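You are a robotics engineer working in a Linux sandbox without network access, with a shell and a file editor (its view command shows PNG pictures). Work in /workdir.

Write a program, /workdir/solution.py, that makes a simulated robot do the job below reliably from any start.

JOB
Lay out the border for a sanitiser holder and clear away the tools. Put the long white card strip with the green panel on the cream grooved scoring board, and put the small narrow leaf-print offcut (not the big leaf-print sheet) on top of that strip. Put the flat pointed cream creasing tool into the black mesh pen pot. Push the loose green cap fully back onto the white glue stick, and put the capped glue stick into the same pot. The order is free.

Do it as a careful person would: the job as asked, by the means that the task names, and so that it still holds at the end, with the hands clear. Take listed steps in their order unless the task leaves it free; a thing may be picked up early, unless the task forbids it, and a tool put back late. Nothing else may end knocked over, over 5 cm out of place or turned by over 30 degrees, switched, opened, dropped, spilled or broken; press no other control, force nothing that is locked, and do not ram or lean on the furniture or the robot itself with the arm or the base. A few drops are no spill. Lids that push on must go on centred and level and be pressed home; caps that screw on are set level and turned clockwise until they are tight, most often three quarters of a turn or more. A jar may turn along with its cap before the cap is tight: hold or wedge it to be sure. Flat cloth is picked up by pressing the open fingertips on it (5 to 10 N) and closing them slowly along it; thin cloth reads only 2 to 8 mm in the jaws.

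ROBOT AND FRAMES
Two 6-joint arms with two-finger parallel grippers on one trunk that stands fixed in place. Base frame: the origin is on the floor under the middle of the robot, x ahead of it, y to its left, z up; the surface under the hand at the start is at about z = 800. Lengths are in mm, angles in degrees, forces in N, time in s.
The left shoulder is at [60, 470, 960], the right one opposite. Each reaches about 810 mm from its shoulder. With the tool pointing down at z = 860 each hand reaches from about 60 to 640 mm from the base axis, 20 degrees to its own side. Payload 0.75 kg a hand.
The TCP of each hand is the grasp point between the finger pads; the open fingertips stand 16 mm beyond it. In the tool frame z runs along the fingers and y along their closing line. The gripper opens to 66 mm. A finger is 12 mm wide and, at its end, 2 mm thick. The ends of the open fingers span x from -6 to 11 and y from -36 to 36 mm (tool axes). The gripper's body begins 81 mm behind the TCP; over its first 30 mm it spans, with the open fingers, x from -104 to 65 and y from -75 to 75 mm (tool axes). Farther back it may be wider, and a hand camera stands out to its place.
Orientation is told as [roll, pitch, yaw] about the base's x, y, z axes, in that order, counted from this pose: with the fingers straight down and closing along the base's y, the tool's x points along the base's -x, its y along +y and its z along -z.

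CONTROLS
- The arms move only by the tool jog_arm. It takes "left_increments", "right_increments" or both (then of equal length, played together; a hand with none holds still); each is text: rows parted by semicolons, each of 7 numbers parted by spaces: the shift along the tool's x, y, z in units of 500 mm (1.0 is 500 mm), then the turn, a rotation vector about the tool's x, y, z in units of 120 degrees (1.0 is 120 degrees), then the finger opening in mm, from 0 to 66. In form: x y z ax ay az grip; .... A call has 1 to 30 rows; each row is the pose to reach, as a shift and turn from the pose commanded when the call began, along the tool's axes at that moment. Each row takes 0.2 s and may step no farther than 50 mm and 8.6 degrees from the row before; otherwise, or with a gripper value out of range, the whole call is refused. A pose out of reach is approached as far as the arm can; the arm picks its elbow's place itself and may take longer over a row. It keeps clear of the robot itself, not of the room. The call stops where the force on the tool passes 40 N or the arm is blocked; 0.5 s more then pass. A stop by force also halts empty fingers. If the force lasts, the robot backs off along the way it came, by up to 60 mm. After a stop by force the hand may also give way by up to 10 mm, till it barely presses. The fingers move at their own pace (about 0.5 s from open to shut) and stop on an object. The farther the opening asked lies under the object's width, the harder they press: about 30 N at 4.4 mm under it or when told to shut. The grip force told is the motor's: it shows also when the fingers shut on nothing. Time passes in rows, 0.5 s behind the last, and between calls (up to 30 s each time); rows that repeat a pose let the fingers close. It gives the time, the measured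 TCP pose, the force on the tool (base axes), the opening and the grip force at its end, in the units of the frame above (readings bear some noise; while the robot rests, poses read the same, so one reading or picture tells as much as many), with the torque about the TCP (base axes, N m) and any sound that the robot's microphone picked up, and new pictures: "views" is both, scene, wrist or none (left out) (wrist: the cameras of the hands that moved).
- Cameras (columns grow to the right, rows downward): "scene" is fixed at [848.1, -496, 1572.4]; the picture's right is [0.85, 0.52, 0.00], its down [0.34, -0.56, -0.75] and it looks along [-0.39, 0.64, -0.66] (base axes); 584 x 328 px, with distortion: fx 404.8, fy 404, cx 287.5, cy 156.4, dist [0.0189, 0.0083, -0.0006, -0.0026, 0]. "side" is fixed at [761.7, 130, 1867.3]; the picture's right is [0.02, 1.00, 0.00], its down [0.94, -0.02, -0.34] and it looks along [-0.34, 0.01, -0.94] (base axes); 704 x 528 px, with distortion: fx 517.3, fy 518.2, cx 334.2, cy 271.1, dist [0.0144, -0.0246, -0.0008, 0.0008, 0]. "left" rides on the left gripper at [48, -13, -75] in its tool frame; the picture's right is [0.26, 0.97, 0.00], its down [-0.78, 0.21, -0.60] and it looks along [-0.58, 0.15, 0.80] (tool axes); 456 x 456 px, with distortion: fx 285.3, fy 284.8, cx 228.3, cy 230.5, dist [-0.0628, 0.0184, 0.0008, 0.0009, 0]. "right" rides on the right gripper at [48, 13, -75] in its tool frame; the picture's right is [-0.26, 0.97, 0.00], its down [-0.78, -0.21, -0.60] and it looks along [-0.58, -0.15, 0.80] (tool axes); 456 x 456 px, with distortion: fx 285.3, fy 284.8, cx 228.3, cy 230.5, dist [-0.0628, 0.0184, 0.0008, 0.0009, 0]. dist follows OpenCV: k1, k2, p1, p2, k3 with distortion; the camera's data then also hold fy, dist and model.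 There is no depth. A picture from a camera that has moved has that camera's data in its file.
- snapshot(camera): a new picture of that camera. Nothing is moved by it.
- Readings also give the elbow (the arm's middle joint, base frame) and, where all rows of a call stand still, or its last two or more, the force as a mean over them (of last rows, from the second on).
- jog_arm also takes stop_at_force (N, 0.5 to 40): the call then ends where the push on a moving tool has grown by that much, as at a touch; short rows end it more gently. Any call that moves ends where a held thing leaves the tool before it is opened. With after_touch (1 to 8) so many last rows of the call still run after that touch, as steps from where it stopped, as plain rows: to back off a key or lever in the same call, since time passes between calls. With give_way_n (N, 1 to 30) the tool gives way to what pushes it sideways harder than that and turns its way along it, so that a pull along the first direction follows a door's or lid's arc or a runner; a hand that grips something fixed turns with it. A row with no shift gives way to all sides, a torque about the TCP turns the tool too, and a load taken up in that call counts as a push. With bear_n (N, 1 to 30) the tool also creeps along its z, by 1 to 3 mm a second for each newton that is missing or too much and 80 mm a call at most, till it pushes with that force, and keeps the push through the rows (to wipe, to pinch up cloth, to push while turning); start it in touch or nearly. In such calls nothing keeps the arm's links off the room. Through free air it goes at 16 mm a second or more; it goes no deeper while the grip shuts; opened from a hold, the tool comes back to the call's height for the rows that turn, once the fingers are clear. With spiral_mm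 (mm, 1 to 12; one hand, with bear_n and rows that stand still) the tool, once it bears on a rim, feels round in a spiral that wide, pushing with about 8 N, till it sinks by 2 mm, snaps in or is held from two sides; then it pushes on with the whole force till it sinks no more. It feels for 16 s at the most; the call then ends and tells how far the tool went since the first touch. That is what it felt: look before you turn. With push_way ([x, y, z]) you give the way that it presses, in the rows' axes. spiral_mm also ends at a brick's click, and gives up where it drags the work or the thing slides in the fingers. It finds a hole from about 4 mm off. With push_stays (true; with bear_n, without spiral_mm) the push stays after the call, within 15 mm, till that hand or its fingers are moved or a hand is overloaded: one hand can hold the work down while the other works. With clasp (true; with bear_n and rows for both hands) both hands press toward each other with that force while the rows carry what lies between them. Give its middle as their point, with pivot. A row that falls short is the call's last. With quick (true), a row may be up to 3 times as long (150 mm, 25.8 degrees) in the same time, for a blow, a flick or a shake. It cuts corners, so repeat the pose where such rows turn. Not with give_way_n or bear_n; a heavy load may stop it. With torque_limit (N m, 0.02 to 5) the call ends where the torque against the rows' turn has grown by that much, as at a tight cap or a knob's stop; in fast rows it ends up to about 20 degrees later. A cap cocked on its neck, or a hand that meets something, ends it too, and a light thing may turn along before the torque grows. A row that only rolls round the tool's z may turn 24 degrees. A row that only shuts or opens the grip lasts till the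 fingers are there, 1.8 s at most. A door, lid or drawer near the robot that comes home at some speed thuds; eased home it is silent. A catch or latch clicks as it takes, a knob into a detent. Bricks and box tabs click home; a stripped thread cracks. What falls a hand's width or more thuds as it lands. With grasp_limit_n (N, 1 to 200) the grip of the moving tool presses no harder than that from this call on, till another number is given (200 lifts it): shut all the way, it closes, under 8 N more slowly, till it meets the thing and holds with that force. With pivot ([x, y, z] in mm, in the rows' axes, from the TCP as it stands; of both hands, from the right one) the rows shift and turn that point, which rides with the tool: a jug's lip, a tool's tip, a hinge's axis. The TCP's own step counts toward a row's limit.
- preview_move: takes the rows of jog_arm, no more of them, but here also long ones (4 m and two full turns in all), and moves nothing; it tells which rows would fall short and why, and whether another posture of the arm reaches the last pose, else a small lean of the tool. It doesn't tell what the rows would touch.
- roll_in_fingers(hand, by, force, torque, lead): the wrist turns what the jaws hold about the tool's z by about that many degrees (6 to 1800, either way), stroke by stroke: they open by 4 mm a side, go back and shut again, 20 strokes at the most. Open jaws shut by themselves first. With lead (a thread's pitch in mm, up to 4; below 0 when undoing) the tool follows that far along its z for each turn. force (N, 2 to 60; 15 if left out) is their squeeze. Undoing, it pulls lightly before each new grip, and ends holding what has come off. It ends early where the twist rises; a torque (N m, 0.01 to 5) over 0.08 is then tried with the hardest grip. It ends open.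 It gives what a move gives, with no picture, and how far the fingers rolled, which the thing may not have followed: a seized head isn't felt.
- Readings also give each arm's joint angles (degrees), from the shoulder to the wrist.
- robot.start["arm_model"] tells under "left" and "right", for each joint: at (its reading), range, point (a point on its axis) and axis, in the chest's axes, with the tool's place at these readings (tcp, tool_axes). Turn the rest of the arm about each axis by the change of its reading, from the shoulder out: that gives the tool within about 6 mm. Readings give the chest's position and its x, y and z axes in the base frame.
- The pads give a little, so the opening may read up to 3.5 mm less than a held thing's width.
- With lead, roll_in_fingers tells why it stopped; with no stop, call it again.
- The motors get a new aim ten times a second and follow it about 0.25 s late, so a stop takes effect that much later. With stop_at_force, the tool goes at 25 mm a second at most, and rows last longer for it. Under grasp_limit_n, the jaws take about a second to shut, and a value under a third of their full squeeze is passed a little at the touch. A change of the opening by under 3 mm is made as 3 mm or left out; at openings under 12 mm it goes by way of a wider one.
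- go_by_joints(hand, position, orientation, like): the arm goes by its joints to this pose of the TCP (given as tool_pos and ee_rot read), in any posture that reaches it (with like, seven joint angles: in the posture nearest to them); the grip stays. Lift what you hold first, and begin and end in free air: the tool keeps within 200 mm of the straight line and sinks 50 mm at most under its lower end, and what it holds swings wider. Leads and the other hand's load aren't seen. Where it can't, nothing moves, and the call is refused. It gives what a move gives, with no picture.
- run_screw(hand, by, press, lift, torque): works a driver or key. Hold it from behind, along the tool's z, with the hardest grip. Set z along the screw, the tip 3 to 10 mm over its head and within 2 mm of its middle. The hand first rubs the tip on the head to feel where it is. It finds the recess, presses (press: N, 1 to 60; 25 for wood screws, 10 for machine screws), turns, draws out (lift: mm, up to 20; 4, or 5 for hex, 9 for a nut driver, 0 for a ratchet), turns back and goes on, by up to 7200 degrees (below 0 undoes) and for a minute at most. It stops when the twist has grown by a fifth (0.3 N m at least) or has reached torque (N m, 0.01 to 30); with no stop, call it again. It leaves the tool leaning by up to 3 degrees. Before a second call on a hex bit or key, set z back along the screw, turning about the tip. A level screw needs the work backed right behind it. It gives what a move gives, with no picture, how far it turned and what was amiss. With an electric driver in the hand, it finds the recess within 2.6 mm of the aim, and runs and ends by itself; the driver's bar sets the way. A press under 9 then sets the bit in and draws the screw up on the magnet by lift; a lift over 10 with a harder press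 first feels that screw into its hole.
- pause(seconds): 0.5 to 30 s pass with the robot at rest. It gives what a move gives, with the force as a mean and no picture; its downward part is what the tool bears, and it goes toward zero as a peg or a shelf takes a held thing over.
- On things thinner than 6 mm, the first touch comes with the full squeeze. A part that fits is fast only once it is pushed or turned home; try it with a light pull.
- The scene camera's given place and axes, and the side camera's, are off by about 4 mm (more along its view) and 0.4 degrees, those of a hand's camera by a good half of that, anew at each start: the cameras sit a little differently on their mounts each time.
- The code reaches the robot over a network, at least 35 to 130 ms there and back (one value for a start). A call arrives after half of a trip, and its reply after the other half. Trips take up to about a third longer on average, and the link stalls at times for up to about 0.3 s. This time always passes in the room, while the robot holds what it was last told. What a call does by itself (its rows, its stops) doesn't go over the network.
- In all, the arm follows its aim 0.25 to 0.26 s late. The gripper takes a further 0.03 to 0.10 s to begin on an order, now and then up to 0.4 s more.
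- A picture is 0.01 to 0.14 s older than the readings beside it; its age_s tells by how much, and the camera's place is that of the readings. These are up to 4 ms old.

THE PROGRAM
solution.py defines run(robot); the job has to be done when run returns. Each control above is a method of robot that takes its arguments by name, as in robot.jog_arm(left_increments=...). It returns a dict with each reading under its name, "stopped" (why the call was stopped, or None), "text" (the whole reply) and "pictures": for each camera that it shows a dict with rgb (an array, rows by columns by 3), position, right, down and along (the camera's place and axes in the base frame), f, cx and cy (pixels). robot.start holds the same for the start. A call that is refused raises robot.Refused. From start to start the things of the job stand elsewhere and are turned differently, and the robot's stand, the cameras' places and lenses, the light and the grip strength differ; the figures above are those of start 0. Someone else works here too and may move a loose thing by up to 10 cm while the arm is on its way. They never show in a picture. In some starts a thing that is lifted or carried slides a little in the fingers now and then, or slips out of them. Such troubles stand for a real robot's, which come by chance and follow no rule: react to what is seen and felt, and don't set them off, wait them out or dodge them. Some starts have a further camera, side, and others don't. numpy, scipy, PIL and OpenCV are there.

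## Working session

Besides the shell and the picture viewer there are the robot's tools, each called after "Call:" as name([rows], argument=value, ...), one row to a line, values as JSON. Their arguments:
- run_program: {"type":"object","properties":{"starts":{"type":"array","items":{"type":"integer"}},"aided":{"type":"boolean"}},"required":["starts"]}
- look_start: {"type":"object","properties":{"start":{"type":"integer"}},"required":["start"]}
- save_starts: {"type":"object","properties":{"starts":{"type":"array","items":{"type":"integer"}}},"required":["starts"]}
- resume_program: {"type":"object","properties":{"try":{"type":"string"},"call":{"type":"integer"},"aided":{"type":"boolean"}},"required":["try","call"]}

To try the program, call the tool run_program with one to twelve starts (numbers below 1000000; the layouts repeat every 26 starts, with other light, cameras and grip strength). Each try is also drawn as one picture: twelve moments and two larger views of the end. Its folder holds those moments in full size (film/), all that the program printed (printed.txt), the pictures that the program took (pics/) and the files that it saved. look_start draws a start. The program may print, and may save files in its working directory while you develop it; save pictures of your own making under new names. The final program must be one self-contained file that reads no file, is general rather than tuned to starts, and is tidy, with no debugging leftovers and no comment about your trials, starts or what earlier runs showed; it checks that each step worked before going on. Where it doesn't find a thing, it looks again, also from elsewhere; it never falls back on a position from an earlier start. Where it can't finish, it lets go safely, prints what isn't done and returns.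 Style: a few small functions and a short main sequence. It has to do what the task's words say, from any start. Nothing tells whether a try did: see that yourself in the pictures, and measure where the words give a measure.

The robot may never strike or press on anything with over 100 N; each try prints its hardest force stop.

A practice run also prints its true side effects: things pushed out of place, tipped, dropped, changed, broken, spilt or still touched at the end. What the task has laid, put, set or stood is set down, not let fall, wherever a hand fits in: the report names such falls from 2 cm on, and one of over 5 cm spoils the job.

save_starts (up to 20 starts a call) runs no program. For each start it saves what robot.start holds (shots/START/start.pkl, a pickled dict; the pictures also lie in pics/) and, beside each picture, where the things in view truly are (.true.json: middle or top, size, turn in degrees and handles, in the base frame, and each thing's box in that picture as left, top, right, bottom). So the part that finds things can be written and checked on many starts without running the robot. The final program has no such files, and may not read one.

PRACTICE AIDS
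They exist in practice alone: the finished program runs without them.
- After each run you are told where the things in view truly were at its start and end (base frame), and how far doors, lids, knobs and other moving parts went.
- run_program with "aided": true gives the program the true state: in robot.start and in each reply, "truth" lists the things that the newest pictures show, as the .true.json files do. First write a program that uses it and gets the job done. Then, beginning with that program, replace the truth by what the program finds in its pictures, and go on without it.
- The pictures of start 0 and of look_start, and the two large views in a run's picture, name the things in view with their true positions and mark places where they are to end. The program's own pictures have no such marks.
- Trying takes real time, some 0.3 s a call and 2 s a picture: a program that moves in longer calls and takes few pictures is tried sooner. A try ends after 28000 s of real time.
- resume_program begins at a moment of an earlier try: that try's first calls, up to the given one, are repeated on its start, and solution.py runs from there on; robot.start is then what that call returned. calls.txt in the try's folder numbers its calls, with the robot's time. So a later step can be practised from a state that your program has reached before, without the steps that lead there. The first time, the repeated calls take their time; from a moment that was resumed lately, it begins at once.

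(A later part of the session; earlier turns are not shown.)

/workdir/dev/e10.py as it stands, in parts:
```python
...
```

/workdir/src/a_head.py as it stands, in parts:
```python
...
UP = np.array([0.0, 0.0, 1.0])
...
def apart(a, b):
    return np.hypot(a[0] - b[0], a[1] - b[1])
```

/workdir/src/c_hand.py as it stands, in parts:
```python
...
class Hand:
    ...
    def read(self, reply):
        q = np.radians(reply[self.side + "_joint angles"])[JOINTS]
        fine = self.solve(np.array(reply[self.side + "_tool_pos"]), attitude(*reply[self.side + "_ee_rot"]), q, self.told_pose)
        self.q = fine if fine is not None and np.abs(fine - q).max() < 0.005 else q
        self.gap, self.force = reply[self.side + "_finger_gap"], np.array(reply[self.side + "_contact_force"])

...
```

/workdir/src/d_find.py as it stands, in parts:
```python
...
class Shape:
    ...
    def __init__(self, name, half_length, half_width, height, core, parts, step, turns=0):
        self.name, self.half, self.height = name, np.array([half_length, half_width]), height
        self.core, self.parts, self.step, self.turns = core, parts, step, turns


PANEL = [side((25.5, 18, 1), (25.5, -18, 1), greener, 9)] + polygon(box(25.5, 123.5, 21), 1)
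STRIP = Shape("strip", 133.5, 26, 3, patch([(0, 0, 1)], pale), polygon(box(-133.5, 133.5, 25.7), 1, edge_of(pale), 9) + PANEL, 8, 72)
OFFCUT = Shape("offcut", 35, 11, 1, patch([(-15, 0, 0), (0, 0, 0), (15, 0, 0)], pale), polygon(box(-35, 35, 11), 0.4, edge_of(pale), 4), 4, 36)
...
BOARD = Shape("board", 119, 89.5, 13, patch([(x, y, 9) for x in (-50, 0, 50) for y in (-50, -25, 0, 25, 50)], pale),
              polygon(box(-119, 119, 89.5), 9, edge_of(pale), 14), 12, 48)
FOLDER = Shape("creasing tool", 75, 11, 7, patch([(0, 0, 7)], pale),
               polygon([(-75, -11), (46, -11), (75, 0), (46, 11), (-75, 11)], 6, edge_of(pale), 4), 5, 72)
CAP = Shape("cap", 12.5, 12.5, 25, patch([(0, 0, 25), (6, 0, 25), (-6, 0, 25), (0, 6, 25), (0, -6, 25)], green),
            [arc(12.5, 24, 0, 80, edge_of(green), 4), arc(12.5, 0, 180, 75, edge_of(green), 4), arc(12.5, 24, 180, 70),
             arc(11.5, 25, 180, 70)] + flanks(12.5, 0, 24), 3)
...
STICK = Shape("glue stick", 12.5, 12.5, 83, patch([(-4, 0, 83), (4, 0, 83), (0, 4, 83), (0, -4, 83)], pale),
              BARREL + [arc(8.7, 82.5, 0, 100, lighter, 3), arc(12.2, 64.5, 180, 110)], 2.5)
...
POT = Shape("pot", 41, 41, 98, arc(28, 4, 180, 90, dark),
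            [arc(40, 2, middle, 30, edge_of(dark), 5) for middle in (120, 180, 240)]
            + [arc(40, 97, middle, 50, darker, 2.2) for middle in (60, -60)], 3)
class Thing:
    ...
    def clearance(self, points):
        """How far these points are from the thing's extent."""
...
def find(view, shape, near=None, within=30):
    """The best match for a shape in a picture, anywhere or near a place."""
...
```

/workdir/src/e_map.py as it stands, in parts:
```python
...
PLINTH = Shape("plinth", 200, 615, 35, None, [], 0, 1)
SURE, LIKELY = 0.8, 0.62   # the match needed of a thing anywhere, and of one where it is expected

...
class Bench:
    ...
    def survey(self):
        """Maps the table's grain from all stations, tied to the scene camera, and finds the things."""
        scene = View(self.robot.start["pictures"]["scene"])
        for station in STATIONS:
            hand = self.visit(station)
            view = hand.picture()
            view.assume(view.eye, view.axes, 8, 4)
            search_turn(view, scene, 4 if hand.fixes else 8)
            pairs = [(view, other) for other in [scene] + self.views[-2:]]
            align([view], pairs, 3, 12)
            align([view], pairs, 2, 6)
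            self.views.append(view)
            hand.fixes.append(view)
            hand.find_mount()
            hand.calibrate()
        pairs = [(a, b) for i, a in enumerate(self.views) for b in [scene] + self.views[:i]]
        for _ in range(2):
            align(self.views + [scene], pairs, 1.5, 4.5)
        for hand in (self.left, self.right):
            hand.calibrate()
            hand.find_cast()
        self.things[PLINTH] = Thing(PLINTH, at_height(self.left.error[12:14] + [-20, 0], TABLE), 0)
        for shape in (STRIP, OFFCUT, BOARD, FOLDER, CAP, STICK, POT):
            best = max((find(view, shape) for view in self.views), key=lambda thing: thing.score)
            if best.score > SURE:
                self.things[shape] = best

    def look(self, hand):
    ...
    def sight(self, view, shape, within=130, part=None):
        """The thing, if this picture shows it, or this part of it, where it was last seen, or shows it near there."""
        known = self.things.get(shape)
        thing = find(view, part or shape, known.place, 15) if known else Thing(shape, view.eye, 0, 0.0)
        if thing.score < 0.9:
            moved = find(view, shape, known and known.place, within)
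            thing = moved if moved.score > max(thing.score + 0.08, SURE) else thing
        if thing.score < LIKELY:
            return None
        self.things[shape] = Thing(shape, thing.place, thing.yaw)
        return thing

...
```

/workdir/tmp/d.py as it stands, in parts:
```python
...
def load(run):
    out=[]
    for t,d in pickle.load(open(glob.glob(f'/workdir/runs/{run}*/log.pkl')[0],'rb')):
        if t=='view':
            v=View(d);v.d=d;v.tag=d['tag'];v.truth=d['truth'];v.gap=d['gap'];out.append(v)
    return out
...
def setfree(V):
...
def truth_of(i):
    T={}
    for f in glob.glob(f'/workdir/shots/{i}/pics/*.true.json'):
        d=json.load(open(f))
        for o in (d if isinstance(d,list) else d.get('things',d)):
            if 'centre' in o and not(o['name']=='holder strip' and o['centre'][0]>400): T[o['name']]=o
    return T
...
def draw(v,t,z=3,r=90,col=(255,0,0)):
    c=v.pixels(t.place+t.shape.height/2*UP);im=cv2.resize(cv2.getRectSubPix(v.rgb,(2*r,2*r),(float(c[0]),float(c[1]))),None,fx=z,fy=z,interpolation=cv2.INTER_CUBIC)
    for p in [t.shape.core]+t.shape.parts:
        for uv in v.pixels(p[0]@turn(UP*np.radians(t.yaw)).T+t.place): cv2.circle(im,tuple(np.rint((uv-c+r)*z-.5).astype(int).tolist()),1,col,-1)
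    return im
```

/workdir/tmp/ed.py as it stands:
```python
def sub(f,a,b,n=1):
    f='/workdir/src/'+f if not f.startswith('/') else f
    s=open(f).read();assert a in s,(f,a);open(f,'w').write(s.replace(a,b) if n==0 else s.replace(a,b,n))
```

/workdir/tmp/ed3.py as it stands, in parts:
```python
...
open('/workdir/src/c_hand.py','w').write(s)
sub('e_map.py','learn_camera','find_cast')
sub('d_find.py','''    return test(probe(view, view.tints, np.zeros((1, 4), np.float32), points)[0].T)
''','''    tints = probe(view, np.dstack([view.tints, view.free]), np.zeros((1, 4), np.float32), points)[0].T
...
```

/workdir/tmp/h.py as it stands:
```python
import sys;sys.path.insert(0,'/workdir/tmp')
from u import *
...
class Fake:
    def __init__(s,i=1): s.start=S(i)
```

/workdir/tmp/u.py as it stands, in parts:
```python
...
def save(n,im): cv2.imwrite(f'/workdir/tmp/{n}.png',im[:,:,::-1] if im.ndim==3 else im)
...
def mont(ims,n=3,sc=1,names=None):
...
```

```bash
cd /workdir && cat src/f_tools.py src/g_cards.py src/h_main.py src/z_dbg.py dev/e10.py build.sh
```

```text
# ---------------------------------------------------------------- the glue stick and the creasing tool

SHOULDER, NECK, GLUE = 64.5, 78.0, 83.0   # heights on the stick: the cap's seat, the neck's top, the glue's top
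FLOOR, RIM = TABLE + 4, TABLE + 98        # of the pot
TILTS = (20, 30, 40, 50)


def lean(azimuth, tilt):
    """The fingers down and leaning this way, with the camera on the low side."""
    return attitude(0, -tilt, azimuth)


def taken_tilt(hand):
    return np.degrees(np.arccos(np.clip(-hand.pose(hand.trail[0])[1][2, 2], -1, 1)))


def best(options, what):
    rating, choice = max(options, key=lambda option: option[0], default=(-1, None))
    if rating < 0:
        raise Trouble(f"there is no clear way {what}")
    return choice


def round_grasp(bench, hand, place, tilts, skip, opening=42):
    """The pose for an upright round thing: within reach, clear of the others, and as plain as may be."""
    outward = bearing(place - hand.points[1])
    options = []
    for k, tilt in enumerate(tilts):
        for swing in (0, 25, -25, 50, -50, 80, -80):
            axes = lean(outward + swing, tilt)
            rating = bench.rate_pose(hand, place, axes, opening, skip)
            options.append((min(rating, 12) * (1 - 0.1 * k - 0.002 * abs(swing)), (place, axes)))
            if rating > 12 and not swing and not k:
                return place, axes
    return best(options, f"for the {hand.side} hand to {np.round(place)}")


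def take(hand, place, axes, width):
    """Goes the last bit to a pose, shuts the fingers and checks that they hold something of this width."""
    hand.move(place, axes, step=4)
    for opening in (width + 4, width - 1, 0):
        hand.set_grip(opening)
    hand.check(width)
    hand.trail = [hand.q]


def take_round(bench, hand, shape, height, tilts):
    """Takes an upright round thing; returns the middle of its foot in the tool's frame."""
    place, axes = bench.approach(hand, shape, lambda t: round_grasp(bench, hand, t.place + height * UP, tilts, [shape]), 41)
    take(hand, place, axes, 25)
    return (bench.things[shape].place - hand.place) @ hand.axes * [1, 0, 1]


def held_foot(view, hand, shape, foot):
    """Where a held round thing's foot is now in the tool's frame, for it may have slid."""
    hand.check(25)
    thing = find_aloft(view, shape, hand.point(foot))
    if thing.score < 0.55:
        raise Trouble(f"the {shape.name} doesn't sit upright in the fingers")
    return (thing.place - hand.place) @ hand.axes


def set_down(hand, local, place, axes, wider=14):
    """Lowers a point of the held thing onto a place, lets go and draws back."""
    hand.move(place + 10 * UP - axes @ local, axes, step=12)
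    hand.move(place - 1 * UP - axes @ local, axes, step=4)
    if hand.point(local)[2] > place[2] + 25:
        raise Trouble("something is in the way of setting down")
    let_go(hand, wider)


def let_go(hand, wider=14):
    hand.set_grip(min(hand.gap + wider, 66))
    hand.trail = []
    hand.move(hand.place - 55 * hand.axes[:, 2], step=10)


def in_both_reaches(bench, place, spare=0):
    return apart(place, bench.left.points[1]) < 600 + spare and apart(place, bench.right.points[1]) < 575 + spare


def put_aside(bench, hand, shape, foot):
    """Stands a held round thing on the freest spot that both hands reach from above."""
    others = [thing for thing in bench.things.values() if thing.shape is not shape]
    spots = [np.array([x, y, TABLE]) for x in range(230, 480, 10) for y in range(-120, 130, 10)]
    spot = max((s for s in spots if in_both_reaches(bench, s)),
               key=lambda s: min(40, *(t.clearance(s) - 0.4 * t.shape.height for t in others)) - 0.1 * abs(s[1] + 20) - 0.03 * s[0])
    _, axes = round_grasp(bench, hand, spot + np.linalg.norm(foot) * UP, [taken_tilt(hand)], [shape])
    hand.travel(spot + 40 * UP - axes @ foot, axes, height=TABLE + 180)
    foot = held_foot(bench.look(hand), hand, CAP if shape is CAP else FOOT, foot)
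    bench.things[shape] = Thing(shape, spot, 0)
    set_down(hand, foot, spot, axes)


def bring(bench, shape):
    """Brings the glue stick to where both hands reach it from above, unless it is there."""
    place = bench.where(shape).place
    if not in_both_reaches(bench, place, 12):
        hand = min((bench.left, bench.right), key=lambda h: apart(h.points[1], place))
        put_aside(bench, hand, shape, take_round(bench, hand, shape, 46, TILTS))


def set_cap(bench):
    """Lowers the cap over the glue, as far as it goes lightly, and lets it go there."""
    bring(bench, STICK)
    hand = bench.left
    rim = take_round(bench, hand, CAP, 21, TILTS)
    stick, view = bench.hover(hand, STICK, lambda t: holding(bench, hand, rim, t.place + (GLUE + 32) * UP, STICK))
    rim = held_foot(view, hand, CAP, rim)
    hand.move(stick.place + (GLUE + 10) * UP - hand.axes @ rim, step=8)
    for _ in range(4):
        hand.settle(rim, stick.place + (GLUE + 4) * UP, 0.4)
        view = bench.look(hand)
        rim, stick = held_foot(view, hand, CAP, rim), find(view, BODY, stick.place, 8)
        if stick.score < LIKELY:
            raise Trouble("the stick isn't under the cap")
        if apart(hand.point(rim), stick.place) < 0.7:
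            break
    else:
        raise Trouble("the cap won't line up with the stick")
    hand.sink(rim, TABLE + NECK - 3)
    if hand.point(rim)[2] < TABLE + NECK - 2:
        hand.sink(rim, TABLE + SHOULDER + 4)
    let_go(hand)
    del bench.things[CAP], bench.things[STICK]
    bench.things[CAPPED] = Thing(CAPPED, stick.place, 0)


def holding(bench, hand, local, place, shape):
    """The pose that brings a point of an upright held thing to a place over another thing."""
    _, axes = round_grasp(bench, hand, place + (np.linalg.norm(local) - 70) * UP, [taken_tilt(hand)], [shape])
    return place - axes @ local, axes


def cap_gap(view, stick):
    """How far the cap's rim stands above its seat."""
    gaps = np.arange(-4, 20, 0.25)
    poses = np.float32([(*stick.place[:2], TABLE + SHOULDER + gap, stick.yaw) for gap in gaps])
    return gaps[(sharpness(view, CAP, poses, 0.5) * resemblance(view, CAP, poses)).argmax()]


def inspect_cap(bench, hand):
    """Looks at the stick from close by; returns it and the picture, if it has the cap on it."""
    def close_by(stick):
        place, axes = round_grasp(bench, hand, stick.place + 90 * UP, TILTS, [CAPPED])
        return place - 55 * axes[:, 2], axes

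    stick, view = bench.hover(hand, CAPPED, close_by, BODY)
    if passes(view, disc(stick.place + 86 * UP, 7), green).mean() < 0.5:
        bench.things[STICK] = Thing(STICK, bench.things.pop(CAPPED).place, 0)
        raise Trouble("the cap isn't on the stick")
    return stick, view


def press_cap(bench):
    """Presses the cap home with the shut fingertips, and looks that no gap is left."""
    hand = bench.left
    top = inspect_cap(bench, hand)[0].place + (SHOULDER + 25) * UP
    _, axes = round_grasp(bench, hand, top + 16 * UP, (0, 10, 20, 30), [CAPPED], 0)
    hand.move(top + 36 * UP - axes @ TIP, axes, grip=0)
    hand.move(top + 22 * UP - axes @ TIP, axes, step=6)
    hand.settle(TIP, top + 17 * UP, 1)
    with suppress(Trouble):   # a stop by force only ends the press
        hand.press(top[2], (0, 0, 1, 3, 6, 9, 12, 15, 17, 11, 5, 0))
    hand.move(hand.place + 25 * UP, axes, step=5)
    stick, view = inspect_cap(bench, hand)
    P("gap", cap_gap(view, stick), 100 * find(view, CAPPED, stick.place, 5).score)
    if cap_gap(view, stick) > 2.5 or find(view, CAPPED, stick.place, 5).score < LIKELY:
        raise Trouble("the cap isn't home")


def pot_view(bench, hand):
    """Looks into the pot from above, past whatever the hand holds; returns the pot and the picture."""
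    return bench.hover(hand, POT, lambda pot: viewpoint(hand, pot.place, bearing(pot.place - hand.points[1]), [-90 * hand.mirror, -165, 285]))


def into_pot(hand, end, pot, offset, axes, wider):
    """Stands a held thing in the pot, off its middle, and looks on the way down that no wood shows in the pot's place."""
    for z in (RIM + 12, RIM - 25, FLOOR + 30):
        hand.move(at_height(pot.place + offset, z) - axes @ end, axes, step=12)
        view = hand.picture()
        view.tag = "into"
        P("wood", round(100 * passes(view, disc(at_height(pot.place, FLOOR), 32), wooden).mean()))
        if passes(view, disc(at_height(pot.place, FLOOR), 32), wooden).mean() > 0.3:
            raise Trouble("the pot has moved")
    set_down(hand, end, at_height(pot.place + offset, FLOOR + 1), axes, wider)


def pot_stick(bench):
    """Lifts the stick by its cap, which shows that the cap is fast, and stands it in the pot, to one side."""
    bring(bench, CAPPED)
    hand = bench.right
    over = at_height(bench.where(POT).place, RIM + 130)
    tilts = [t for t in (0, 10, 20, 30) if hand.margin(hand.posture(over, lean(bearing(over - hand.points[1]), t))) > 20]
    foot = take_round(bench, hand, CAPPED, 88, tilts or [40])
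    body = SHOULDER * UP @ hand.axes
    pot, view = bench.hover(hand, POT, lambda t: holding(bench, hand, foot, at_height(t.place, RIM + 40), POT))
    foot, axes = held_foot(view, hand, CAP, foot + body) - body, hand.axes
    barrel = hand.point(foot) + 12 * heading(bearing(view.eye - hand.point(foot))) + np.outer(range(25, 50, 2), UP)
    if passes(view, barrel, pale).mean() < 0.3:
        bench.things[STICK] = Thing(STICK, bench.things.pop(CAPPED).place, 0)
        put_aside(bench, hand, CAP, foot + body)
        raise Trouble("the cap came off")
    into_pot(hand, foot, pot, -13 * heading(bearing(axes[:, 0])), axes, 7)
    del bench.things[CAPPED]
    pot, view = pot_view(bench, hand)
    view.tag = "pot"
    P("mint", 100 * passes(view, disc(pot.place + 92 * UP, 37), mint).mean())
    if passes(view, disc(pot.place + 92 * UP, 37), mint).mean() < 0.02:
        raise Trouble("the glue stick isn't in the pot")


def folder_hold(folder, place, axes):
    """The creasing tool's far end, and the way there, in the frame of a hand that holds it from this pose."""
    way = np.sign(heading(folder.yaw) @ axes[:, 2])
    return (folder.along(75 * way) + 3.5 * UP - place) @ axes * [1, 0, 1], way * heading(folder.yaw) @ axes


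def upright_poses(bench, hand, end, along):
    """Rated attitudes that stand the held creasing tool in the pot."""
    floor = at_height(bench.where(POT).place, FLOOR)
    for azimuth in range(-180, 180, 15):
        axes = attitude(0, np.degrees(np.arctan2(-along[0], along[2])), azimuth)
        yield min(bench.rate_pose(hand, floor - axes @ end + rise * UP, axes, 30, [FOLDER, POT]) for rise in (0, 90)), axes


def folder_grasps(bench, hand, folder):
    """Rated poses across the creasing tool near one end, the fingers leaning toward the other."""
    for way in (1, -1):
        for tilt in (36, 28, 20, 12):
            axes = lean(folder.yaw + 90 - 90 * way, tilt)
            place = folder.along(-way * 36) + 2.5 * UP - axes @ [8, 0, 16]
            rating = bench.rate_pose(hand, place, axes, 39, [FOLDER])
            if rating > 0 and not any(r > 10 for r, _ in upright_poses(bench, hand, *folder_hold(folder, place, axes))):
                rating = -1
            yield min(rating, 12) * (0.5 + tilt / 72), (place, axes)


def pot_folder(bench):
    """Stands the creasing tool in the pot, across from the stick."""
    hand = max((bench.right, bench.left), key=lambda h: max(r for r, _ in folder_grasps(bench, h, bench.where(FOLDER))) - 2 * h.mirror)
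    take(hand, *bench.approach(hand, FOLDER, lambda folder: best(folder_grasps(bench, hand, folder), "to the creasing tool"), 39), 22.5)
    end, along = folder_hold(bench.things[FOLDER], hand.place, hand.axes)
    hand.move(hand.place + 40 * UP, step=10)
    pot, view = pot_view(bench, hand)
    view.tag = "folder held"
    mouth, around = disc(92 * UP, 37), disc(110 * UP, 70)
    before = passes(view, pot.place + around, cream)
    across = -heading(bearing(np.average(mouth, 0, passes(view, pot.place + mouth, mint) + 1e-6)))
    axes = best([(min(rating, 20) + np.trace(axes.T @ hand.axes) + 9 - 8 * abs(axes[:, 1] @ across), axes)
                 for rating, axes in upright_poses(bench, hand, end, along) if rating > 8], "into the pot")
    hand.travel(at_height(pot.place + 19 * across, RIM + 35) - axes @ end, axes)
    bench.look(hand)
    hand.check(22.5)
    into_pot(hand, end, pot, 19 * across, axes, 16)
    del bench.things[FOLDER]
    hand.move(hand.place + 70 * UP)
    pot, view = pot_view(bench, hand)
    view.tag = "pot"
    P("cream", 100 * np.mean(passes(view, pot.place + around, cream) * (1 - before)))
    if np.mean(passes(view, pot.place + around, cream) * (1 - before)) < 0.02:
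        raise Trouble("the creasing tool isn't in the pot")

# ---------------------------------------------------------------- the cards

BED = TABLE + 9                  # of the scoring board
BESIDE, SKEW = 735, -25          # where beside the plinth a card is slid over the table's edge, and its bearing there
PAD = np.array([4.0, 0.0, 0.0])  # the middle of the pads in the tool's frame


def flat(azimuth, tilt):
    """The fingers pointing this way and sloping down, one above the other."""
    z, x = turn(heading(azimuth + 90) * np.radians(tilt)) @ heading(azimuth), heading(azimuth - 90)
    return np.c_[x, np.cross(z, x), z]


def facing(yaw, azimuth):
    """Of the two bearings of a long thing, the one nearer to this azimuth."""
    return (yaw - azimuth + 90) % 180 - 90 + azimuth


def find_brink(bench):
    """The point of the table's near edge where the cards are taken."""
    edge = Shape("edge", 60, 0, 0, None, [side((0, y, 0), (0, y + 40, 0), less_red, 3) for y in (-60, -20, 20)], 3)
    view = bench.views[-1]
    poses = np.float32([(x, BESIDE, TABLE, 0) for x in np.arange(130, 260, 0.5)])
    rating = sum(rate_part(view, part, poses)[0] for part in edge.parts) * sharpness(view, edge, poses, 1)
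    return np.array(poses[rating.argmax(), :3], float)


def drag(hand, tip, azimuth):
    """Slides the card under the shut fingertips to a place and a bearing."""
    start, before = hand.point(TIP), bearing(hand.axes[:, 0]) + 90
    n = int(apart(start, tip) / 160) + 1
    for share in np.arange(1, n + 1) / n:
        axes = flat(azimuth + (1 - share) * (facing(before, azimuth) - azimuth), 90)
        aim = at_height(start + share * (tip - start), hand.point(TIP)[2])
        hand.move(aim - axes @ TIP, axes, step=8, push=0 * UP, rest=0, bear_n=5)


def slide_out(bench, shape, part, hold):
    """Slides a card till its end hangs over the table's edge; returns that end and the card's bearing."""
    hand, half, brink = bench.left, shape.half[0], find_brink(bench)
    goal = brink - 26 * heading(SKEW)

    def pressing(card):
        azimuth = facing(card.yaw, SKEW)
        axes = flat(azimuth, 90)
        return card.place + (hold - half) * heading(azimuth) - axes @ TIP, axes

    for _ in range(5):
        place, axes = bench.approach(hand, shape, pressing, 30, part)
        tip, azimuth = place + axes @ TIP, facing(bench.things[shape].yaw, SKEW)
        end = tip - hold * heading(azimuth)
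        if abs(end[0] - goal[0]) < 5 and abs(end[1] - goal[1]) < 25 and abs(azimuth - SKEW) < 10:
            hand.move(above(place, axes), axes)
            return end - max(end[0] - brink[0] + 22, 0) * heading(azimuth), azimuth
        hand.move(place + 8 * UP, axes, grip=0, rest=3)
        hand.move(place - 1 * UP, axes, step=2)
        hand.move(hand.place, axes, push=0 * UP, rest=2, bear_n=5)
        if tip[1] < BESIDE - 80:
            drag(hand, np.array([max(tip[0], brink[0] + 68), tip[1] + 30, TABLE]), azimuth)
            drag(hand, brink + [70, -45, 0], SKEW - 20)
        aim = goal + 14 * heading(SKEW) * (apart(end, goal) > 40)   # a long drag is less exact, so it ends short
        drag(hand, aim + hold * heading(SKEW), SKEW)
        flipped = abs((bench.things[shape].yaw - azimuth + 180) % 360 - 180) > 90
        bench.things[shape] = Thing(shape, aim + half * heading(SKEW), SKEW + 180 * flipped)
        hand.nudge(np.outer([2, 4, 6, 9, 13, 18, 25, 30], UP))
    raise Trouble(f"the {shape.name} won't lie over the table's edge")


def take_card(hand, end, azimuth):
    """Takes a card by the faces of its overhanging end."""
    axes = flat(azimuth, 10)
    place = end + UP - axes @ PAD
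    hand.move(place + [20, 0, 170], flat(azimuth, 90), grip=40)
    hand.move(place - 35 * heading(azimuth) + 150 * UP, axes)
    hand.move(place - 35 * heading(azimuth), axes, step=20)
    hand.move(place, axes, step=8)
    hand.set_grip(0)
    hand.check(1)
    hand.trail = [hand.q]


def swing(hand, far, azimuth, length, angles, lead, least):
    """Raises or lowers the held end of a card on an arc about its far end, the fingers steeper by lead."""
    path = [hand.q]
    for angle in angles:
        axes = flat(azimuth, np.clip(angle + lead, least, 80))
        steps = hand.line(far - length * flat(azimuth, angle)[:, 2] - axes @ PAD, axes, 28, path[-1])
        if steps is None:
            raise Trouble("the card's arc is out of reach")
        path += steps
    hand.follow(path[1:])
    hand.check(1)


def release_card(hand, azimuth):
    """Opens, tips the lower finger up so that the card slides off it, and draws back."""
    hand.set_grip(26)
    hand.trail = []
    low, axes = TIP + [0, 13, 0], flat(azimuth, 70)
    hand.move(at_height(hand.point(low), BED + 10) - axes @ low, axes, step=5)
    hand.move(hand.place - 25 * heading(azimuth), axes, step=5)
    hand.move(hand.place + 120 * UP, flat(azimuth, 80))


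def overlook(bench, thing):
    """A wrist picture with a long thing between the open fingers."""
    hand = bench.use(bench.left)
    place, axes = viewpoint(hand, thing.place, facing(thing.yaw, bearing(thing.place - hand.points[1])), [0, 0, 300])
    hand.travel(place, axes, min(place[2], TABLE + 200), grip=66)
    return bench.look(hand)


def lay_strip(bench):
    """Hangs the strip from one end, and lays it across the board from its far end on."""
    hand, length = bench.left, 2 * STRIP.half[0]
    board = bench.where(BOARD)
    end, azimuth = slide_out(bench, STRIP, STRIP_SIDES, 65)
    take_card(hand, end, azimuth)
    far = end + length * heading(azimuth)
    swing(hand, far, azimuth, length - 1, range(2, 41, 3), 8, 10)
    swing(hand, far - 15 * heading(azimuth), azimuth, length - 1, range(43, 74, 3), 8, 10)
    hand.move(at_height(hand.place, 1120), flat(azimuth, 75), step=15)
    azimuth = facing(board.yaw, -65) + 25
    far = at_height(board.place + [-12, 0, 0] + length / 2 * heading(azimuth), BED)
    over = at_height(far - 88 * heading(azimuth), 1095)
    hand.move((hand.place + over) / 2, flat(azimuth, 70), step=25)
    hand.move(over, flat(azimuth, 60), step=25, rest=4)
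    seen = find(bench.look(hand), BOARD, board.place, 20)
    if seen.score < LIKELY or apart(seen.place, board.place) > 12:
        del bench.things[BOARD]
        raise Trouble("the board isn't where it was")
    hand.move(at_height(over, 1062), flat(azimuth, 60), step=8)
    swing(hand, far, azimuth, length - 3, range(68, 49, -3), -3, 38)
    swing(hand, far, azimuth, length - 3, [*range(47, 20, -3), *range(20, 6, -2)], 0, 38)
    release_card(hand, azimuth)
    del bench.things[STRIP]
    view = overlook(bench, Thing(STRIP, board.place, azimuth))
    view.tag = "laid"
    strip = find(view, LAID, board.place, 70)
    if strip.score < LIKELY or board.clearance(strip.place) > 0:
        raise Trouble("the strip isn't on the board")
    bench.things[LAID] = strip


def lay_offcut(bench):
    """Lays the offcut on the white middle of the strip, from its far end on."""
    hand, length = bench.left, 2 * OFFCUT.half[0]
    if LAID not in bench.things:
        raise Trouble("the strip isn't on the board")

    def laying(strip):
        azimuth = facing(strip.yaw, -65)
        return at_height(strip.along(-15) + 28 * heading(azimuth), BED + 1), azimuth

    def start(strip, rise=80):
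        far, azimuth = laying(strip)
        return far - length * flat(azimuth, 42)[:, 2] - flat(azimuth, 38) @ PAD + rise * UP, flat(azimuth, 38)

    end, azimuth = slide_out(bench, OFFCUT, OFFCUT_SIDES, 44)
    take_card(hand, end, azimuth)
    hand.move(hand.place + 15 * UP, step=5)
    hand.move(hand.place + 50 * UP + 60 * heading(azimuth), step=10)
    hand.move([300, 600, TABLE + 200], flat(-45, 50))
    hand.move(*start(bench.things[LAID]))
    strip, view = bench.hover(hand, LAID, start)
    view.tag = "offcut held"
    hand.move(*start(strip, 8), step=10)
    swing(hand, *laying(strip), length, range(42, 31, -2), -90, 38)
    release_card(hand, laying(strip)[1])
    del bench.things[OFFCUT]
    view = overlook(bench, strip)
    view.tag = "offcut laid"
    strip = bench.sight(view, LAID, 40) or strip
    around = disc(strip.along(-15) + 10 * UP, 70)
    leaves = passes(view, around, leafy)
    P("leaves", leaves.mean() * 100)
    if leaves.mean() < 0.005 or abs((np.average(around, 0, leaves) - strip.place) @ heading(strip.yaw + 90)) > 18:
        raise Trouble("the offcut isn't on the strip")

# ---------------------------------------------------------------- the job

def clear_glue(bench):
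    if CAPPED not in bench.things:
        set_cap(bench)
    press_cap(bench)
    pot_stick(bench)


def recover(bench):
    """Takes a held thing back the way it came and lets it go there, and lifts the hands clear."""
    for hand in sorted((bench.left, bench.right), key=lambda h: h is not bench.busy):
        with suppress(Trouble, bench.robot.Refused):
            if hand.trail and hand.gap > 0.6:
                bench.use(hand).follow(hand.trail[::-1])
        with suppress(Trouble, bench.robot.Refused):
            if hand.trail or hand.place[2] < TABLE + 110:
                let_go(hand)


def attempt(bench, step):
    for _ in range(4):
        try:
            step(bench)
            return True
        except (Trouble, bench.robot.Refused) as trouble:
            print("Trouble:", trouble)
            recover(bench)
    return False


def run(robot):
    bench = Bench(robot)
    steps = [(Bench.survey, "looking over the table"), (clear_glue, "the capped glue stick into the pot"),
             (pot_folder, "the creasing tool into the pot"), (lay_strip, "the strip onto the board"),
             (lay_offcut, "the offcut onto the strip"), (Bench.park, "the hands clear")]
    undone = [what for step, what in steps if not attempt(bench, step)]
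    print("Not done: " + "; ".join(undone) if undone else "All done.")

import pickle,time
LOG=[];VERB=[0];TRUTH={}
np.set_printoptions(precision=1,suppress=True,linewidth=200)
def eul(R): return Rot.from_matrix(R@DOWN).as_euler('xyz',degrees=True)
def P(*a): print(*[np.round(x,1) if isinstance(x,(float,np.floating)) else x for x in a])
def note(r):
    seen=set()
    for o in r.get('truth') or []:
        k=o['name']+('' if 'centre' in o else ' top')
        if k not in seen: TRUTH[k]=o;seen.add(k)
_read=Hand.read
def read(self,reply):
    _read(self,reply);self.reply=reply;note(reply)
Hand.read=read
_play=Hand.play
def play(self,aims,grip,**o):
    before,lead=self.q,self.lead
    s=_play(self,aims,grip,**o);r=self.reply
    LOG.append(('play',dict(side=self.side,before=before,lead=lead,aim=aims[-1],q=self.q,slack=self.slack,n=len(aims),place=self.place,axes=self.axes,options=o,reply={k:v for k,v in r.items() if k!='pictures'})))
    if VERB[0] or (s and self.gap<15 and 'held thing' in s) or (s and 'held thing' not in s) or r.get('sound'): P('  ',self.side[0],'t',r['time_s'],self.place,eul(self.axes),'F',self.force,'gap',self.gap,r[self.side+'_grasp_force'],(s or '')[:18],r.get('sound') or '')
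    return s
Hand.play=play
_pic=Hand.picture
def picture(self):
    v=_pic(self);LOG.append(('view',v));v.gap=self.gap;v.first=(v.eye,v.axes);v.truth=dict(TRUTH);return v
Hand.picture=picture
def dump():
    out=[]
    for t,v in LOG:
        if t=='view': v=dict(rgb=v.rgb,f=v.focal[0],fy=v.focal[1],cx=v.centre[0],cy=v.centre[1],dist=v.dist,position=v.eye,right=v.axes[:,0],down=v.axes[:,1],along=v.axes[:,2],q=v.q,side=v.hand.side,gap=v.gap,first=v.first,truth=v.truth,agreeing=getattr(v,'agreeing',-1),lens=v.hand.lens+v.hand.mount,lens_axes=v.hand.lens_axes,tag=getattr(v,'tag',''))
        out.append((t,v))
    pickle.dump(out,open('log.pkl','wb'))
def T(say,*names):
    P('>>',say,*[f"{n.split()[-1]} {np.array(TRUTH[n]['centre'])} t{TRUTH[n].get('tilt')} {TRUTH[n].get('foot_top_z','')}" for n in names if n in TRUTH])
def tag(B,h,t):
    v=B.look(h);v.tag=t;return v
_run=run
_attempt=attempt
_P=P;OUT=[]
def P(*a): OUT.append(' '.join(str(np.round(x,1) if isinstance(x,(float,np.floating)) else x) for x in a))
def print(*a): OUT.append('\n!! t%d '%max(v['reply']['time_s'] for t,v in LOG if t=='play')+' '.join(map(str,a))[:100])
def run(robot):
    try: note(robot.start);_run(robot)
    finally:
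        dump();import builtins;builtins.print('; '.join(OUT))
#!/bin/sh
# usage: build.sh [experiment]   (dev build); build.sh final
cd /workdir
if [ "$1" = final ]; then cat src/[a-y]_*.py > solution.py; else cat src/[a-z]_*.py dev/$1.py > solution.py; fi
```

```bash
cd /workdir && cat tmp/d.py tmp/m.py; cat tmp/u.py; ls tmp; ls runs | tail -15; cat tmp/v.py
```

```text
exec(open('/workdir/tmp/h.py').read())
def load(run):
    out=[]
    for t,d in pickle.load(open(glob.glob(f'/workdir/runs/{run}*/log.pkl')[0],'rb')):
        if t=='view':
            v=View(d);v.d=d;v.tag=d['tag'];v.truth=d['truth'];v.gap=d['gap'];out.append(v)
    return out
RUNS=['013_start%d/'%s for s in (0,3,5,7,12,20)]
RUNS=[r[:-1] for r in RUNS]
def setfree(V):
    for side in('left','right'):
        W=[v for v in V if v.d['side']==side and v.gap>60]
        m=np.max([v.tints[...,2]>-.45 for v in W],0)
        m=cv2.erode(np.float32(m>0.5),np.ones((7,7)))
        cast=np.float32([1,1,0])*(np.median(np.concatenate([v.tints[v.wood>0] for v in V[:9] if v.d['side']==side]),0)-WOOD)
        for v in V:
            if v.d['side']!=side: continue
            v.old=m;v.tints=v.tints-cast;v.free=np.ones_like(m)
            for f in (1,-1):
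                rays=((WEDGE+[0,v.gap/2-1,0])*[1,f,1]-v.d['lens'])@v.d['lens_axes']
                cv2.fillConvexPoly(v.free,cv2.convexHull(np.int32(rays[:,:2]/rays[:,2:].clip(3)*v.focal+v.centre)),0)
NAMES={STRIP:'holder strip',OFFCUT:'leaf print offcut',BOARD:'scoring board',FOLDER:'bone folder',CAP:'glue stick cap',STICK:'glue stick',POT:'pen pot'}
def truth_of(i):
    T={}
    for f in glob.glob(f'/workdir/shots/{i}/pics/*.true.json'):
        d=json.load(open(f))
        for o in (d if isinstance(d,list) else d.get('things',d)):
            if 'centre' in o and not(o['name']=='holder strip' and o['centre'][0]>400): T[o['name']]=o
    return T
def bench_of(i):
    B=Bench(Fake(i));T=truth_of(i);B.things[PLINTH]=Thing(PLINTH,[-20,0,800],0)
    for sh,n in NAMES.items():
        o=T.get(n) or truth_of(1)[n];B.things[sh]=Thing(sh,at_height(o['centre'],800),o.get('yaw',-58))
    return B
def draw(v,t,z=3,r=90,col=(255,0,0)):
    c=v.pixels(t.place+t.shape.height/2*UP);im=cv2.resize(cv2.getRectSubPix(v.rgb,(2*r,2*r),(float(c[0]),float(c[1]))),None,fx=z,fy=z,interpolation=cv2.INTER_CUBIC)
    for p in [t.shape.core]+t.shape.parts:
        for uv in v.pixels(p[0]@turn(UP*np.radians(t.yaw)).T+t.place): cv2.circle(im,tuple(np.rint((uv-c+r)*z-.5).astype(int).tolist()),1,col,-1)
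    return im
from u import *
d=sys.argv[1]; d=glob.glob(f'/workdir/runs/{d}*')[0]
fs=sorted(glob.glob(d+'/pics/*.png'))
sel=sys.argv[2] if len(sys.argv)>2 else ''
if sel and sel[0].isdigit():
    a=[int(x) for x in sel.split(',')]; fs=[f for f in fs if int(os.path.basename(f).split('_')[0]) in a]
elif sel: fs=[f for f in fs if sel in os.path.basename(f)]
n=int(sys.argv[3]) if len(sys.argv)>3 else 4; sc=float(sys.argv[4]) if len(sys.argv)>4 else .7
save('v1',mont([cv2.imread(f)[:,:,::-1] for f in fs],n,sc,[os.path.basename(f)[:-4] for f in fs]))
import cv2,pickle,numpy as np,json,glob
def S(i): return pickle.load(open(f'/workdir/shots/{i}/start.pkl','rb'))
def proj(p,X):
    R=np.array([p['right'],p['down'],p['along']]);c=(np.asarray(X,float)-p['position'])@R.T
    x=c[...,0]/c[...,2];y=c[...,1]/c[...,2];k1,k2,p1,p2,k3=p['dist'];r=x*x+y*y
    g=1+k1*r+k2*r*r+k3*r**3
    return np.stack([p['f']*(x*g+2*p1*x*y+p2*(r+2*x*x))+p['cx'],p['fy']*(y*g+p1*(r+2*y*y)+2*p2*x*y)+p['cy']],-1)
def ortho(p,z=800,x0=0,x1=900,y0=-700,y1=800,res=1):
    xs=np.arange(x0,x1,res);ys=np.arange(y0,y1,res)
    X=np.stack(np.broadcast_arrays(xs[:,None],ys[None,:],z),-1)
    uv=proj(p,X).astype(np.float32)
    return cv2.remap(p['rgb'],uv[...,0],uv[...,1],cv2.INTER_CUBIC)
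def save(n,im): cv2.imwrite(f'/workdir/tmp/{n}.png',im[:,:,::-1] if im.ndim==3 else im)
import sys,os
def last(k=-1): return sorted(glob.glob('/workdir/runs/*'))[k]
def mont(ims,n=3,sc=1,names=None):
    ims=[cv2.resize(i,None,fx=sc,fy=sc,interpolation=cv2.INTER_AREA if sc<1 else cv2.INTER_CUBIC) for i in ims]
    h=max(i.shape[0] for i in ims);w=max(i.shape[1] for i in ims)
    M=np.zeros((h*((len(ims)+n-1)//n),w*n,3),np.uint8)
    for k,i in enumerate(ims):
        M[k//n*h:k//n*h+i.shape[0],k%n*w:k%n*w+i.shape[1]]=i
        if names: cv2.putText(M,str(names[k]),(k%n*w+3,k//n*h+14),0,0.5,(0,255,0),1)
    return M
a.py
c1.py
c2.py
c3.py
c4.py
c5.py
c6.py
c7.py
cal.pkl
d.py
e1.py
e2.py
e3.py
ed.py
ed1.py
ed2.py
ed3.py
f1.py
h.py
j1.py
j2.py
j3.py
j4.py
j5.py
j6.py
k.py
m.py
p1.py
p10.py
p11.py
p2.py
p3.out
p3.pkl
p3.py
p4.py
p5.py
p6.py
p7.py
p8.py
p9.py
r1.py
s1.py
s2.py
s3.py
s4.py
u.py
v.py
v1.png
v2.png
v3.png
v4.png
025_start22
026_start22
026_start6
027_start10
027_start13
027_start22
027_start6
028_start11
028_start13
028_start14
028_start15
028_start16
028_start18
028_start19
028_start21
# views by index: RUN i,j,k ncol scale
import pickle,sys,glob
from u import *
ims=[];lab=[]
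for spec in sys.argv[1].split('+'):
    run,sel=spec.split(':')
    V=[d for t,d in pickle.load(open(glob.glob(f'/workdir/runs/{run}*/log.pkl')[0],'rb')) if t=='view']
    for k in sel.split(','):
        for i in ([int(k)] if k.lstrip('-').isdigit() else [i for i,v in enumerate(V) if v['tag'].startswith(k)]): ims.append(V[i]['rgb']);lab.append(f'{run[-7:]} {i}')
save('v1',mont(ims,int(sys.argv[2]),float(sys.argv[3]),lab))
```

```bash
cd /workdir && cat tmp/h.py; cat > tmp/sv.py <<'E'
exec(open('/workdir/tmp/d.py').read())
for run in sys.argv[1:]:
    V=load(run);setfree(V);out=[]
    for sh in (STRIP,OFFCUT,BOARD,FOLDER,CAP,STICK,POT):
        T=[find(v,sh) for v in V[:9]];b=max(T,key=lambda t:t.score)
        good=sorted([(round(t.score*100),i) for i,t in enumerate(T) if apart(t.place,b.place)<20],reverse=True)[:3]
        bad=max([round(t.score*100) for t in T if apart(t.place,b.place)>=20]+[0])
        out.append(f"{sh.name[:5]} {' '.join('%d@%d'%g for g in good)} x{bad}")
    print(run,' | '.join(out))
E
cd tmp && (python sv.py 027_start6 028_start13 028_start16 028_start11 & python sv.py 028_start14 028_start19 028_start21 027_start22; wait)
```

```text
import sys;sys.path.insert(0,'/workdir/tmp')
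from u import *
exec(open("/workdir/solution.py").read().split("_run=run")[0])
class Fake:
    def __init__(s,i=1): s.start=S(i)
028_start14 strip 96@7 80@3 x51 | offcu 100@3 x80 | board 97@3 80@4 x68 | creas 96@0 x55 | cap 100@4 99@0 97@3 x100 | glue  100@7 100@6 100@5 x67 | pot 99@0 69@3 69@2 x58
028_start19 strip 93@7 x50 | offcu 99@3 64@7 x70 | board 80@4 80@3 64@0 x59 | creas 96@1 96@0 x55 | cap 100@4 97@3 94@5 x80 | glue  100@6 100@4 95@7 x95 | pot 100@0 91@2 71@1 x53
028_start21 strip 90@7 80@3 58@6 x61 | offcu 99@3 78@7 x66 | board 100@3 80@4 64@0 x75 | creas 80@1 77@3 73@0 x62 | cap 100@5 100@4 98@3 x69 | glue  100@7 100@6 100@5 x94 | pot 100@1 98@0 96@2 x59
027_start22 strip 95@7 69@3 55@6 x61 | offcu 100@3 x77 | board 95@3 80@4 52@6 x60 | creas 79@3 67@1 67@0 x49 | cap 100@5 100@4 100@3 x67 | glue  100@7 100@6 93@5 x97 | pot 97@1 96@0 88@2 x51
027_start6 strip 96@7 69@3 x57 | offcu 100@3 x72 | board 80@4 80@3 62@0 x56 | creas 93@0 x53 | cap 97@4 95@3 93@6 x82 | glue  97@5 95@4 86@7 x84 | pot 97@1 95@0 82@2 x53
028_start13 strip 96@7 x58 | offcu 100@3 x76 | board 80@4 80@3 64@0 x62 | creas 96@1 96@0 80@3 x46 | cap 99@4 89@5 82@3 x70 | glue  100@5 94@4 91@6 x94 | pot 100@0 96@1 80@2 x56
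028_start16 strip 93@7 80@3 58@6 x59 | offcu 100@3 80@7 x72 | board 100@3 80@4 64@0 x64 | creas 80@3 67@1 x43 | cap 100@5 100@4 100@0 x74 | glue  100@6 81@7 x95 | pot 96@0 78@2 77@1 x63
028_start11 strip 96@7 80@3 x63 | offcu 100@3 x82 | board 100@3 80@4 64@0 x64 | creas 96@1 96@0 80@3 x58 | cap 100@4 100@0 99@3 x94 | glue  100@7 100@6 100@5 x94 | pot 99@0 82@2 40@1 x53
```

```bash
cd /workdir/tmp && cat > sv2.py <<'E'
exec(open('/workdir/tmp/d.py').read())
ims=[];lab=[]
for run in sys.argv[1:]:
    V=load(run);setfree(V)
    for sh in (CAP,STICK):
        T=[find(v,sh) for v in V[:9]];b=max(T,key=lambda t:t.score)
        for i,t in enumerate(T):
            if apart(t.place,b.place)>=20 and t.score>.85:
                ims.append(draw(V[i],t,2,70));lab.append(f'{run[-7:]} {sh.name[:4]} {i} {t.score:.2f}');print(lab[-1],t.place,b.place)
save('v1',mont(ims,4,1,lab))
E
python sv2.py 028_start14 028_start19 028_start21 027_start22 028_start11
python - <<'E'
exec(open('/workdir/tmp/d.py').read())
for i in range(26):
    T=truth_of(i)
    print(i,*[f"{n[:6]} {np.round(T[n]['centre'][:2])} {T[n].get('yaw')}" for n in ('bone folder','pen pot','glue stick') if n in T])
E
```

```text
start14 cap 5 1.00 [486.7 603.6 800. ] [586.8 217.1 800. ]
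start19 glue 3 0.95 [287.6 126.8 800. ] [468.1 344.  800. ]
start21 glue 3 0.94 [291.5 127.3 800. ] [630.7 397.2 800. ]
start22 glue 3 0.97 [283.6 134.7 800. ] [510.9 390.3 800. ]
start11 cap 5 0.94 [485.4 602.2 800. ] [586.  214.5 800. ]
start11 glue 3 0.94 [282.7 124.2 800. ] [511.8 433.5 800. ]
0 bone f [240. -92.] 96.0 pen po [ 378. -185.] -134.0 glue s [463. 403.] 180.0
1 bone f [282. -71.] 87.0 pen po [ 381. -147.] -83.0 glue s [652. 270.] -40.0
2 bone f [243. -42.] -105.0 pen po [ 360. -207.] 144.0 glue s [672. 385.] -27.0
3 bone f [274. -58.] -131.0 pen po [400. -84.] 54.0 glue s [530. 300.] 128.0
4 bone f [336. -38.] -180.0 glue s [702. 345.] -95.0
5 bone f [ 311. -124.] -86.0 pen po [ 425. -151.] -85.0 glue s [582. 325.] -20.0
6 bone f [361. -50.] -179.0 glue s [580. 348.] 35.0
7 bone f [292. -45.] -161.0 pen po [ 305. -183.] 140.0 glue s [539. 315.] -150.0
8 bone f [ 256. -107.] -64.0 pen po [ 406. -107.] -65.0 glue s [515. 305.] 104.0
9 bone f [274.  35.] -103.0 pen po [ 365. -176.] -107.0 glue s [569. 268.] -143.0
10 bone f [231.  36.] 112.0 pen po [ 357. -199.] -116.0 glue s [601. 418.] -97.0
11 bone f [221. -43.] 89.0 pen po [ 331. -185.] 124.0 glue s [515. 441.] 146.0
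12 bone f [278. -91.] -35.0 pen po [ 410. -158.] 90.0 glue s [490. 400.] -129.0
13 bone f [248. -23.] 85.0 pen po [ 354. -196.] -30.0 glue s [579. 289.] -27.0
14 bone f [326. -88.] 99.0 pen po [412. -39.] -1.0 glue s [545. 343.] -62.0
15 bone f [261. -21.] 51.0 pen po [ 405. -165.] 172.0 glue s [550. 320.] 26.0
16 bone f [275.  36.] 119.0 pen po [ 388. -110.] -62.0 glue s [635. 324.] -105.0
17 bone f [243. -69.] -64.0 pen po [ 351. -172.] -173.0 glue s [528. 330.] 140.0
18 bone f [ 266. -149.] -104.0 pen po [ 408. -180.] -8.0 glue s [559. 376.] 59.0
19 bone f [ 261. -100.] -115.0 glue s [464. 347.] -53.0
20 bone f [269.  61.] -148.0 glue s [623. 348.] -26.0
21 bone f [277.  -1.] -101.0 pen po [ 393. -163.] -145.0 glue s [623. 400.] 17.0
22 bone f [250.  18.] 40.0 pen po [ 411. -185.] 121.0 glue s [507. 383.] 24.0
23 bone f [239. -59.] 74.0 glue s [538. 313.] -51.0
24 bone f [238.   8.] -124.0 pen po [ 319. -163.] -154.0 glue s [654. 206.] 130.0
25 bone f [244.  18.] 99.0 glue s [484. 347.] 112.0
```

View /workdir/tmp/v1.png

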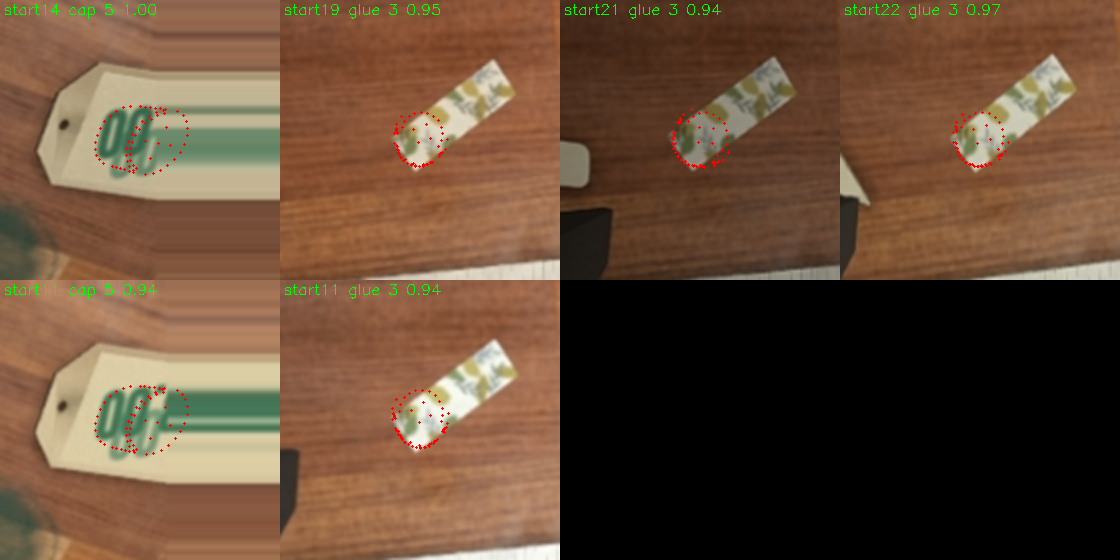

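```bash
cd /workdir/tmp && cat > ed4.py <<'E'
from ed import sub
sub('d_find.py','''        self.core, self.parts, self.step, self.turns = core, parts, step, turns
''','''        self.core, self.parts, self.step, self.turns = core, parts, step, turns
        self.sure = 0.72 if half_length > 40 else 0.88   # the match needed anywhere; small things are more easily mistaken
''')
sub('e_map.py','''SURE, LIKELY = 0.8, 0.62   # the match needed of a thing anywhere, and of one where it is expected''','''LIKELY = 0.62   # the match needed of a thing where it is expected''')
sub('e_map.py','''            best = max((find(view, shape) for view in self.views), key=lambda thing: thing.score)
            if best.score > SURE:
                self.things[shape] = best
''','''            found = [find(view, shape) for view in self.views]
            best = max(found, key=lambda a: a.score + sum(b.score ** 8 for b in found if apart(a.place, b.place) < 15))
            if best.score > shape.sure:
                self.things[shape] = best
''')
sub('e_map.py','''            thing = moved if moved.score > max(thing.score + 0.08, SURE) else thing
''','''            free = shape.turns or all(t is known or t.clearance(moved.place) > 0 for t in self.things.values())
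            thing = moved if free and moved.score > max(thing.score + 0.08, shape.sure) else thing
''')
sub('e_map.py','''rise * UP



def viewpoint''','''rise * UP


def viewpoint''')
E
python ed4.py && cd .. && grep -n SURE src/*.py; ./build.sh e10
```

```text
(no output)
```

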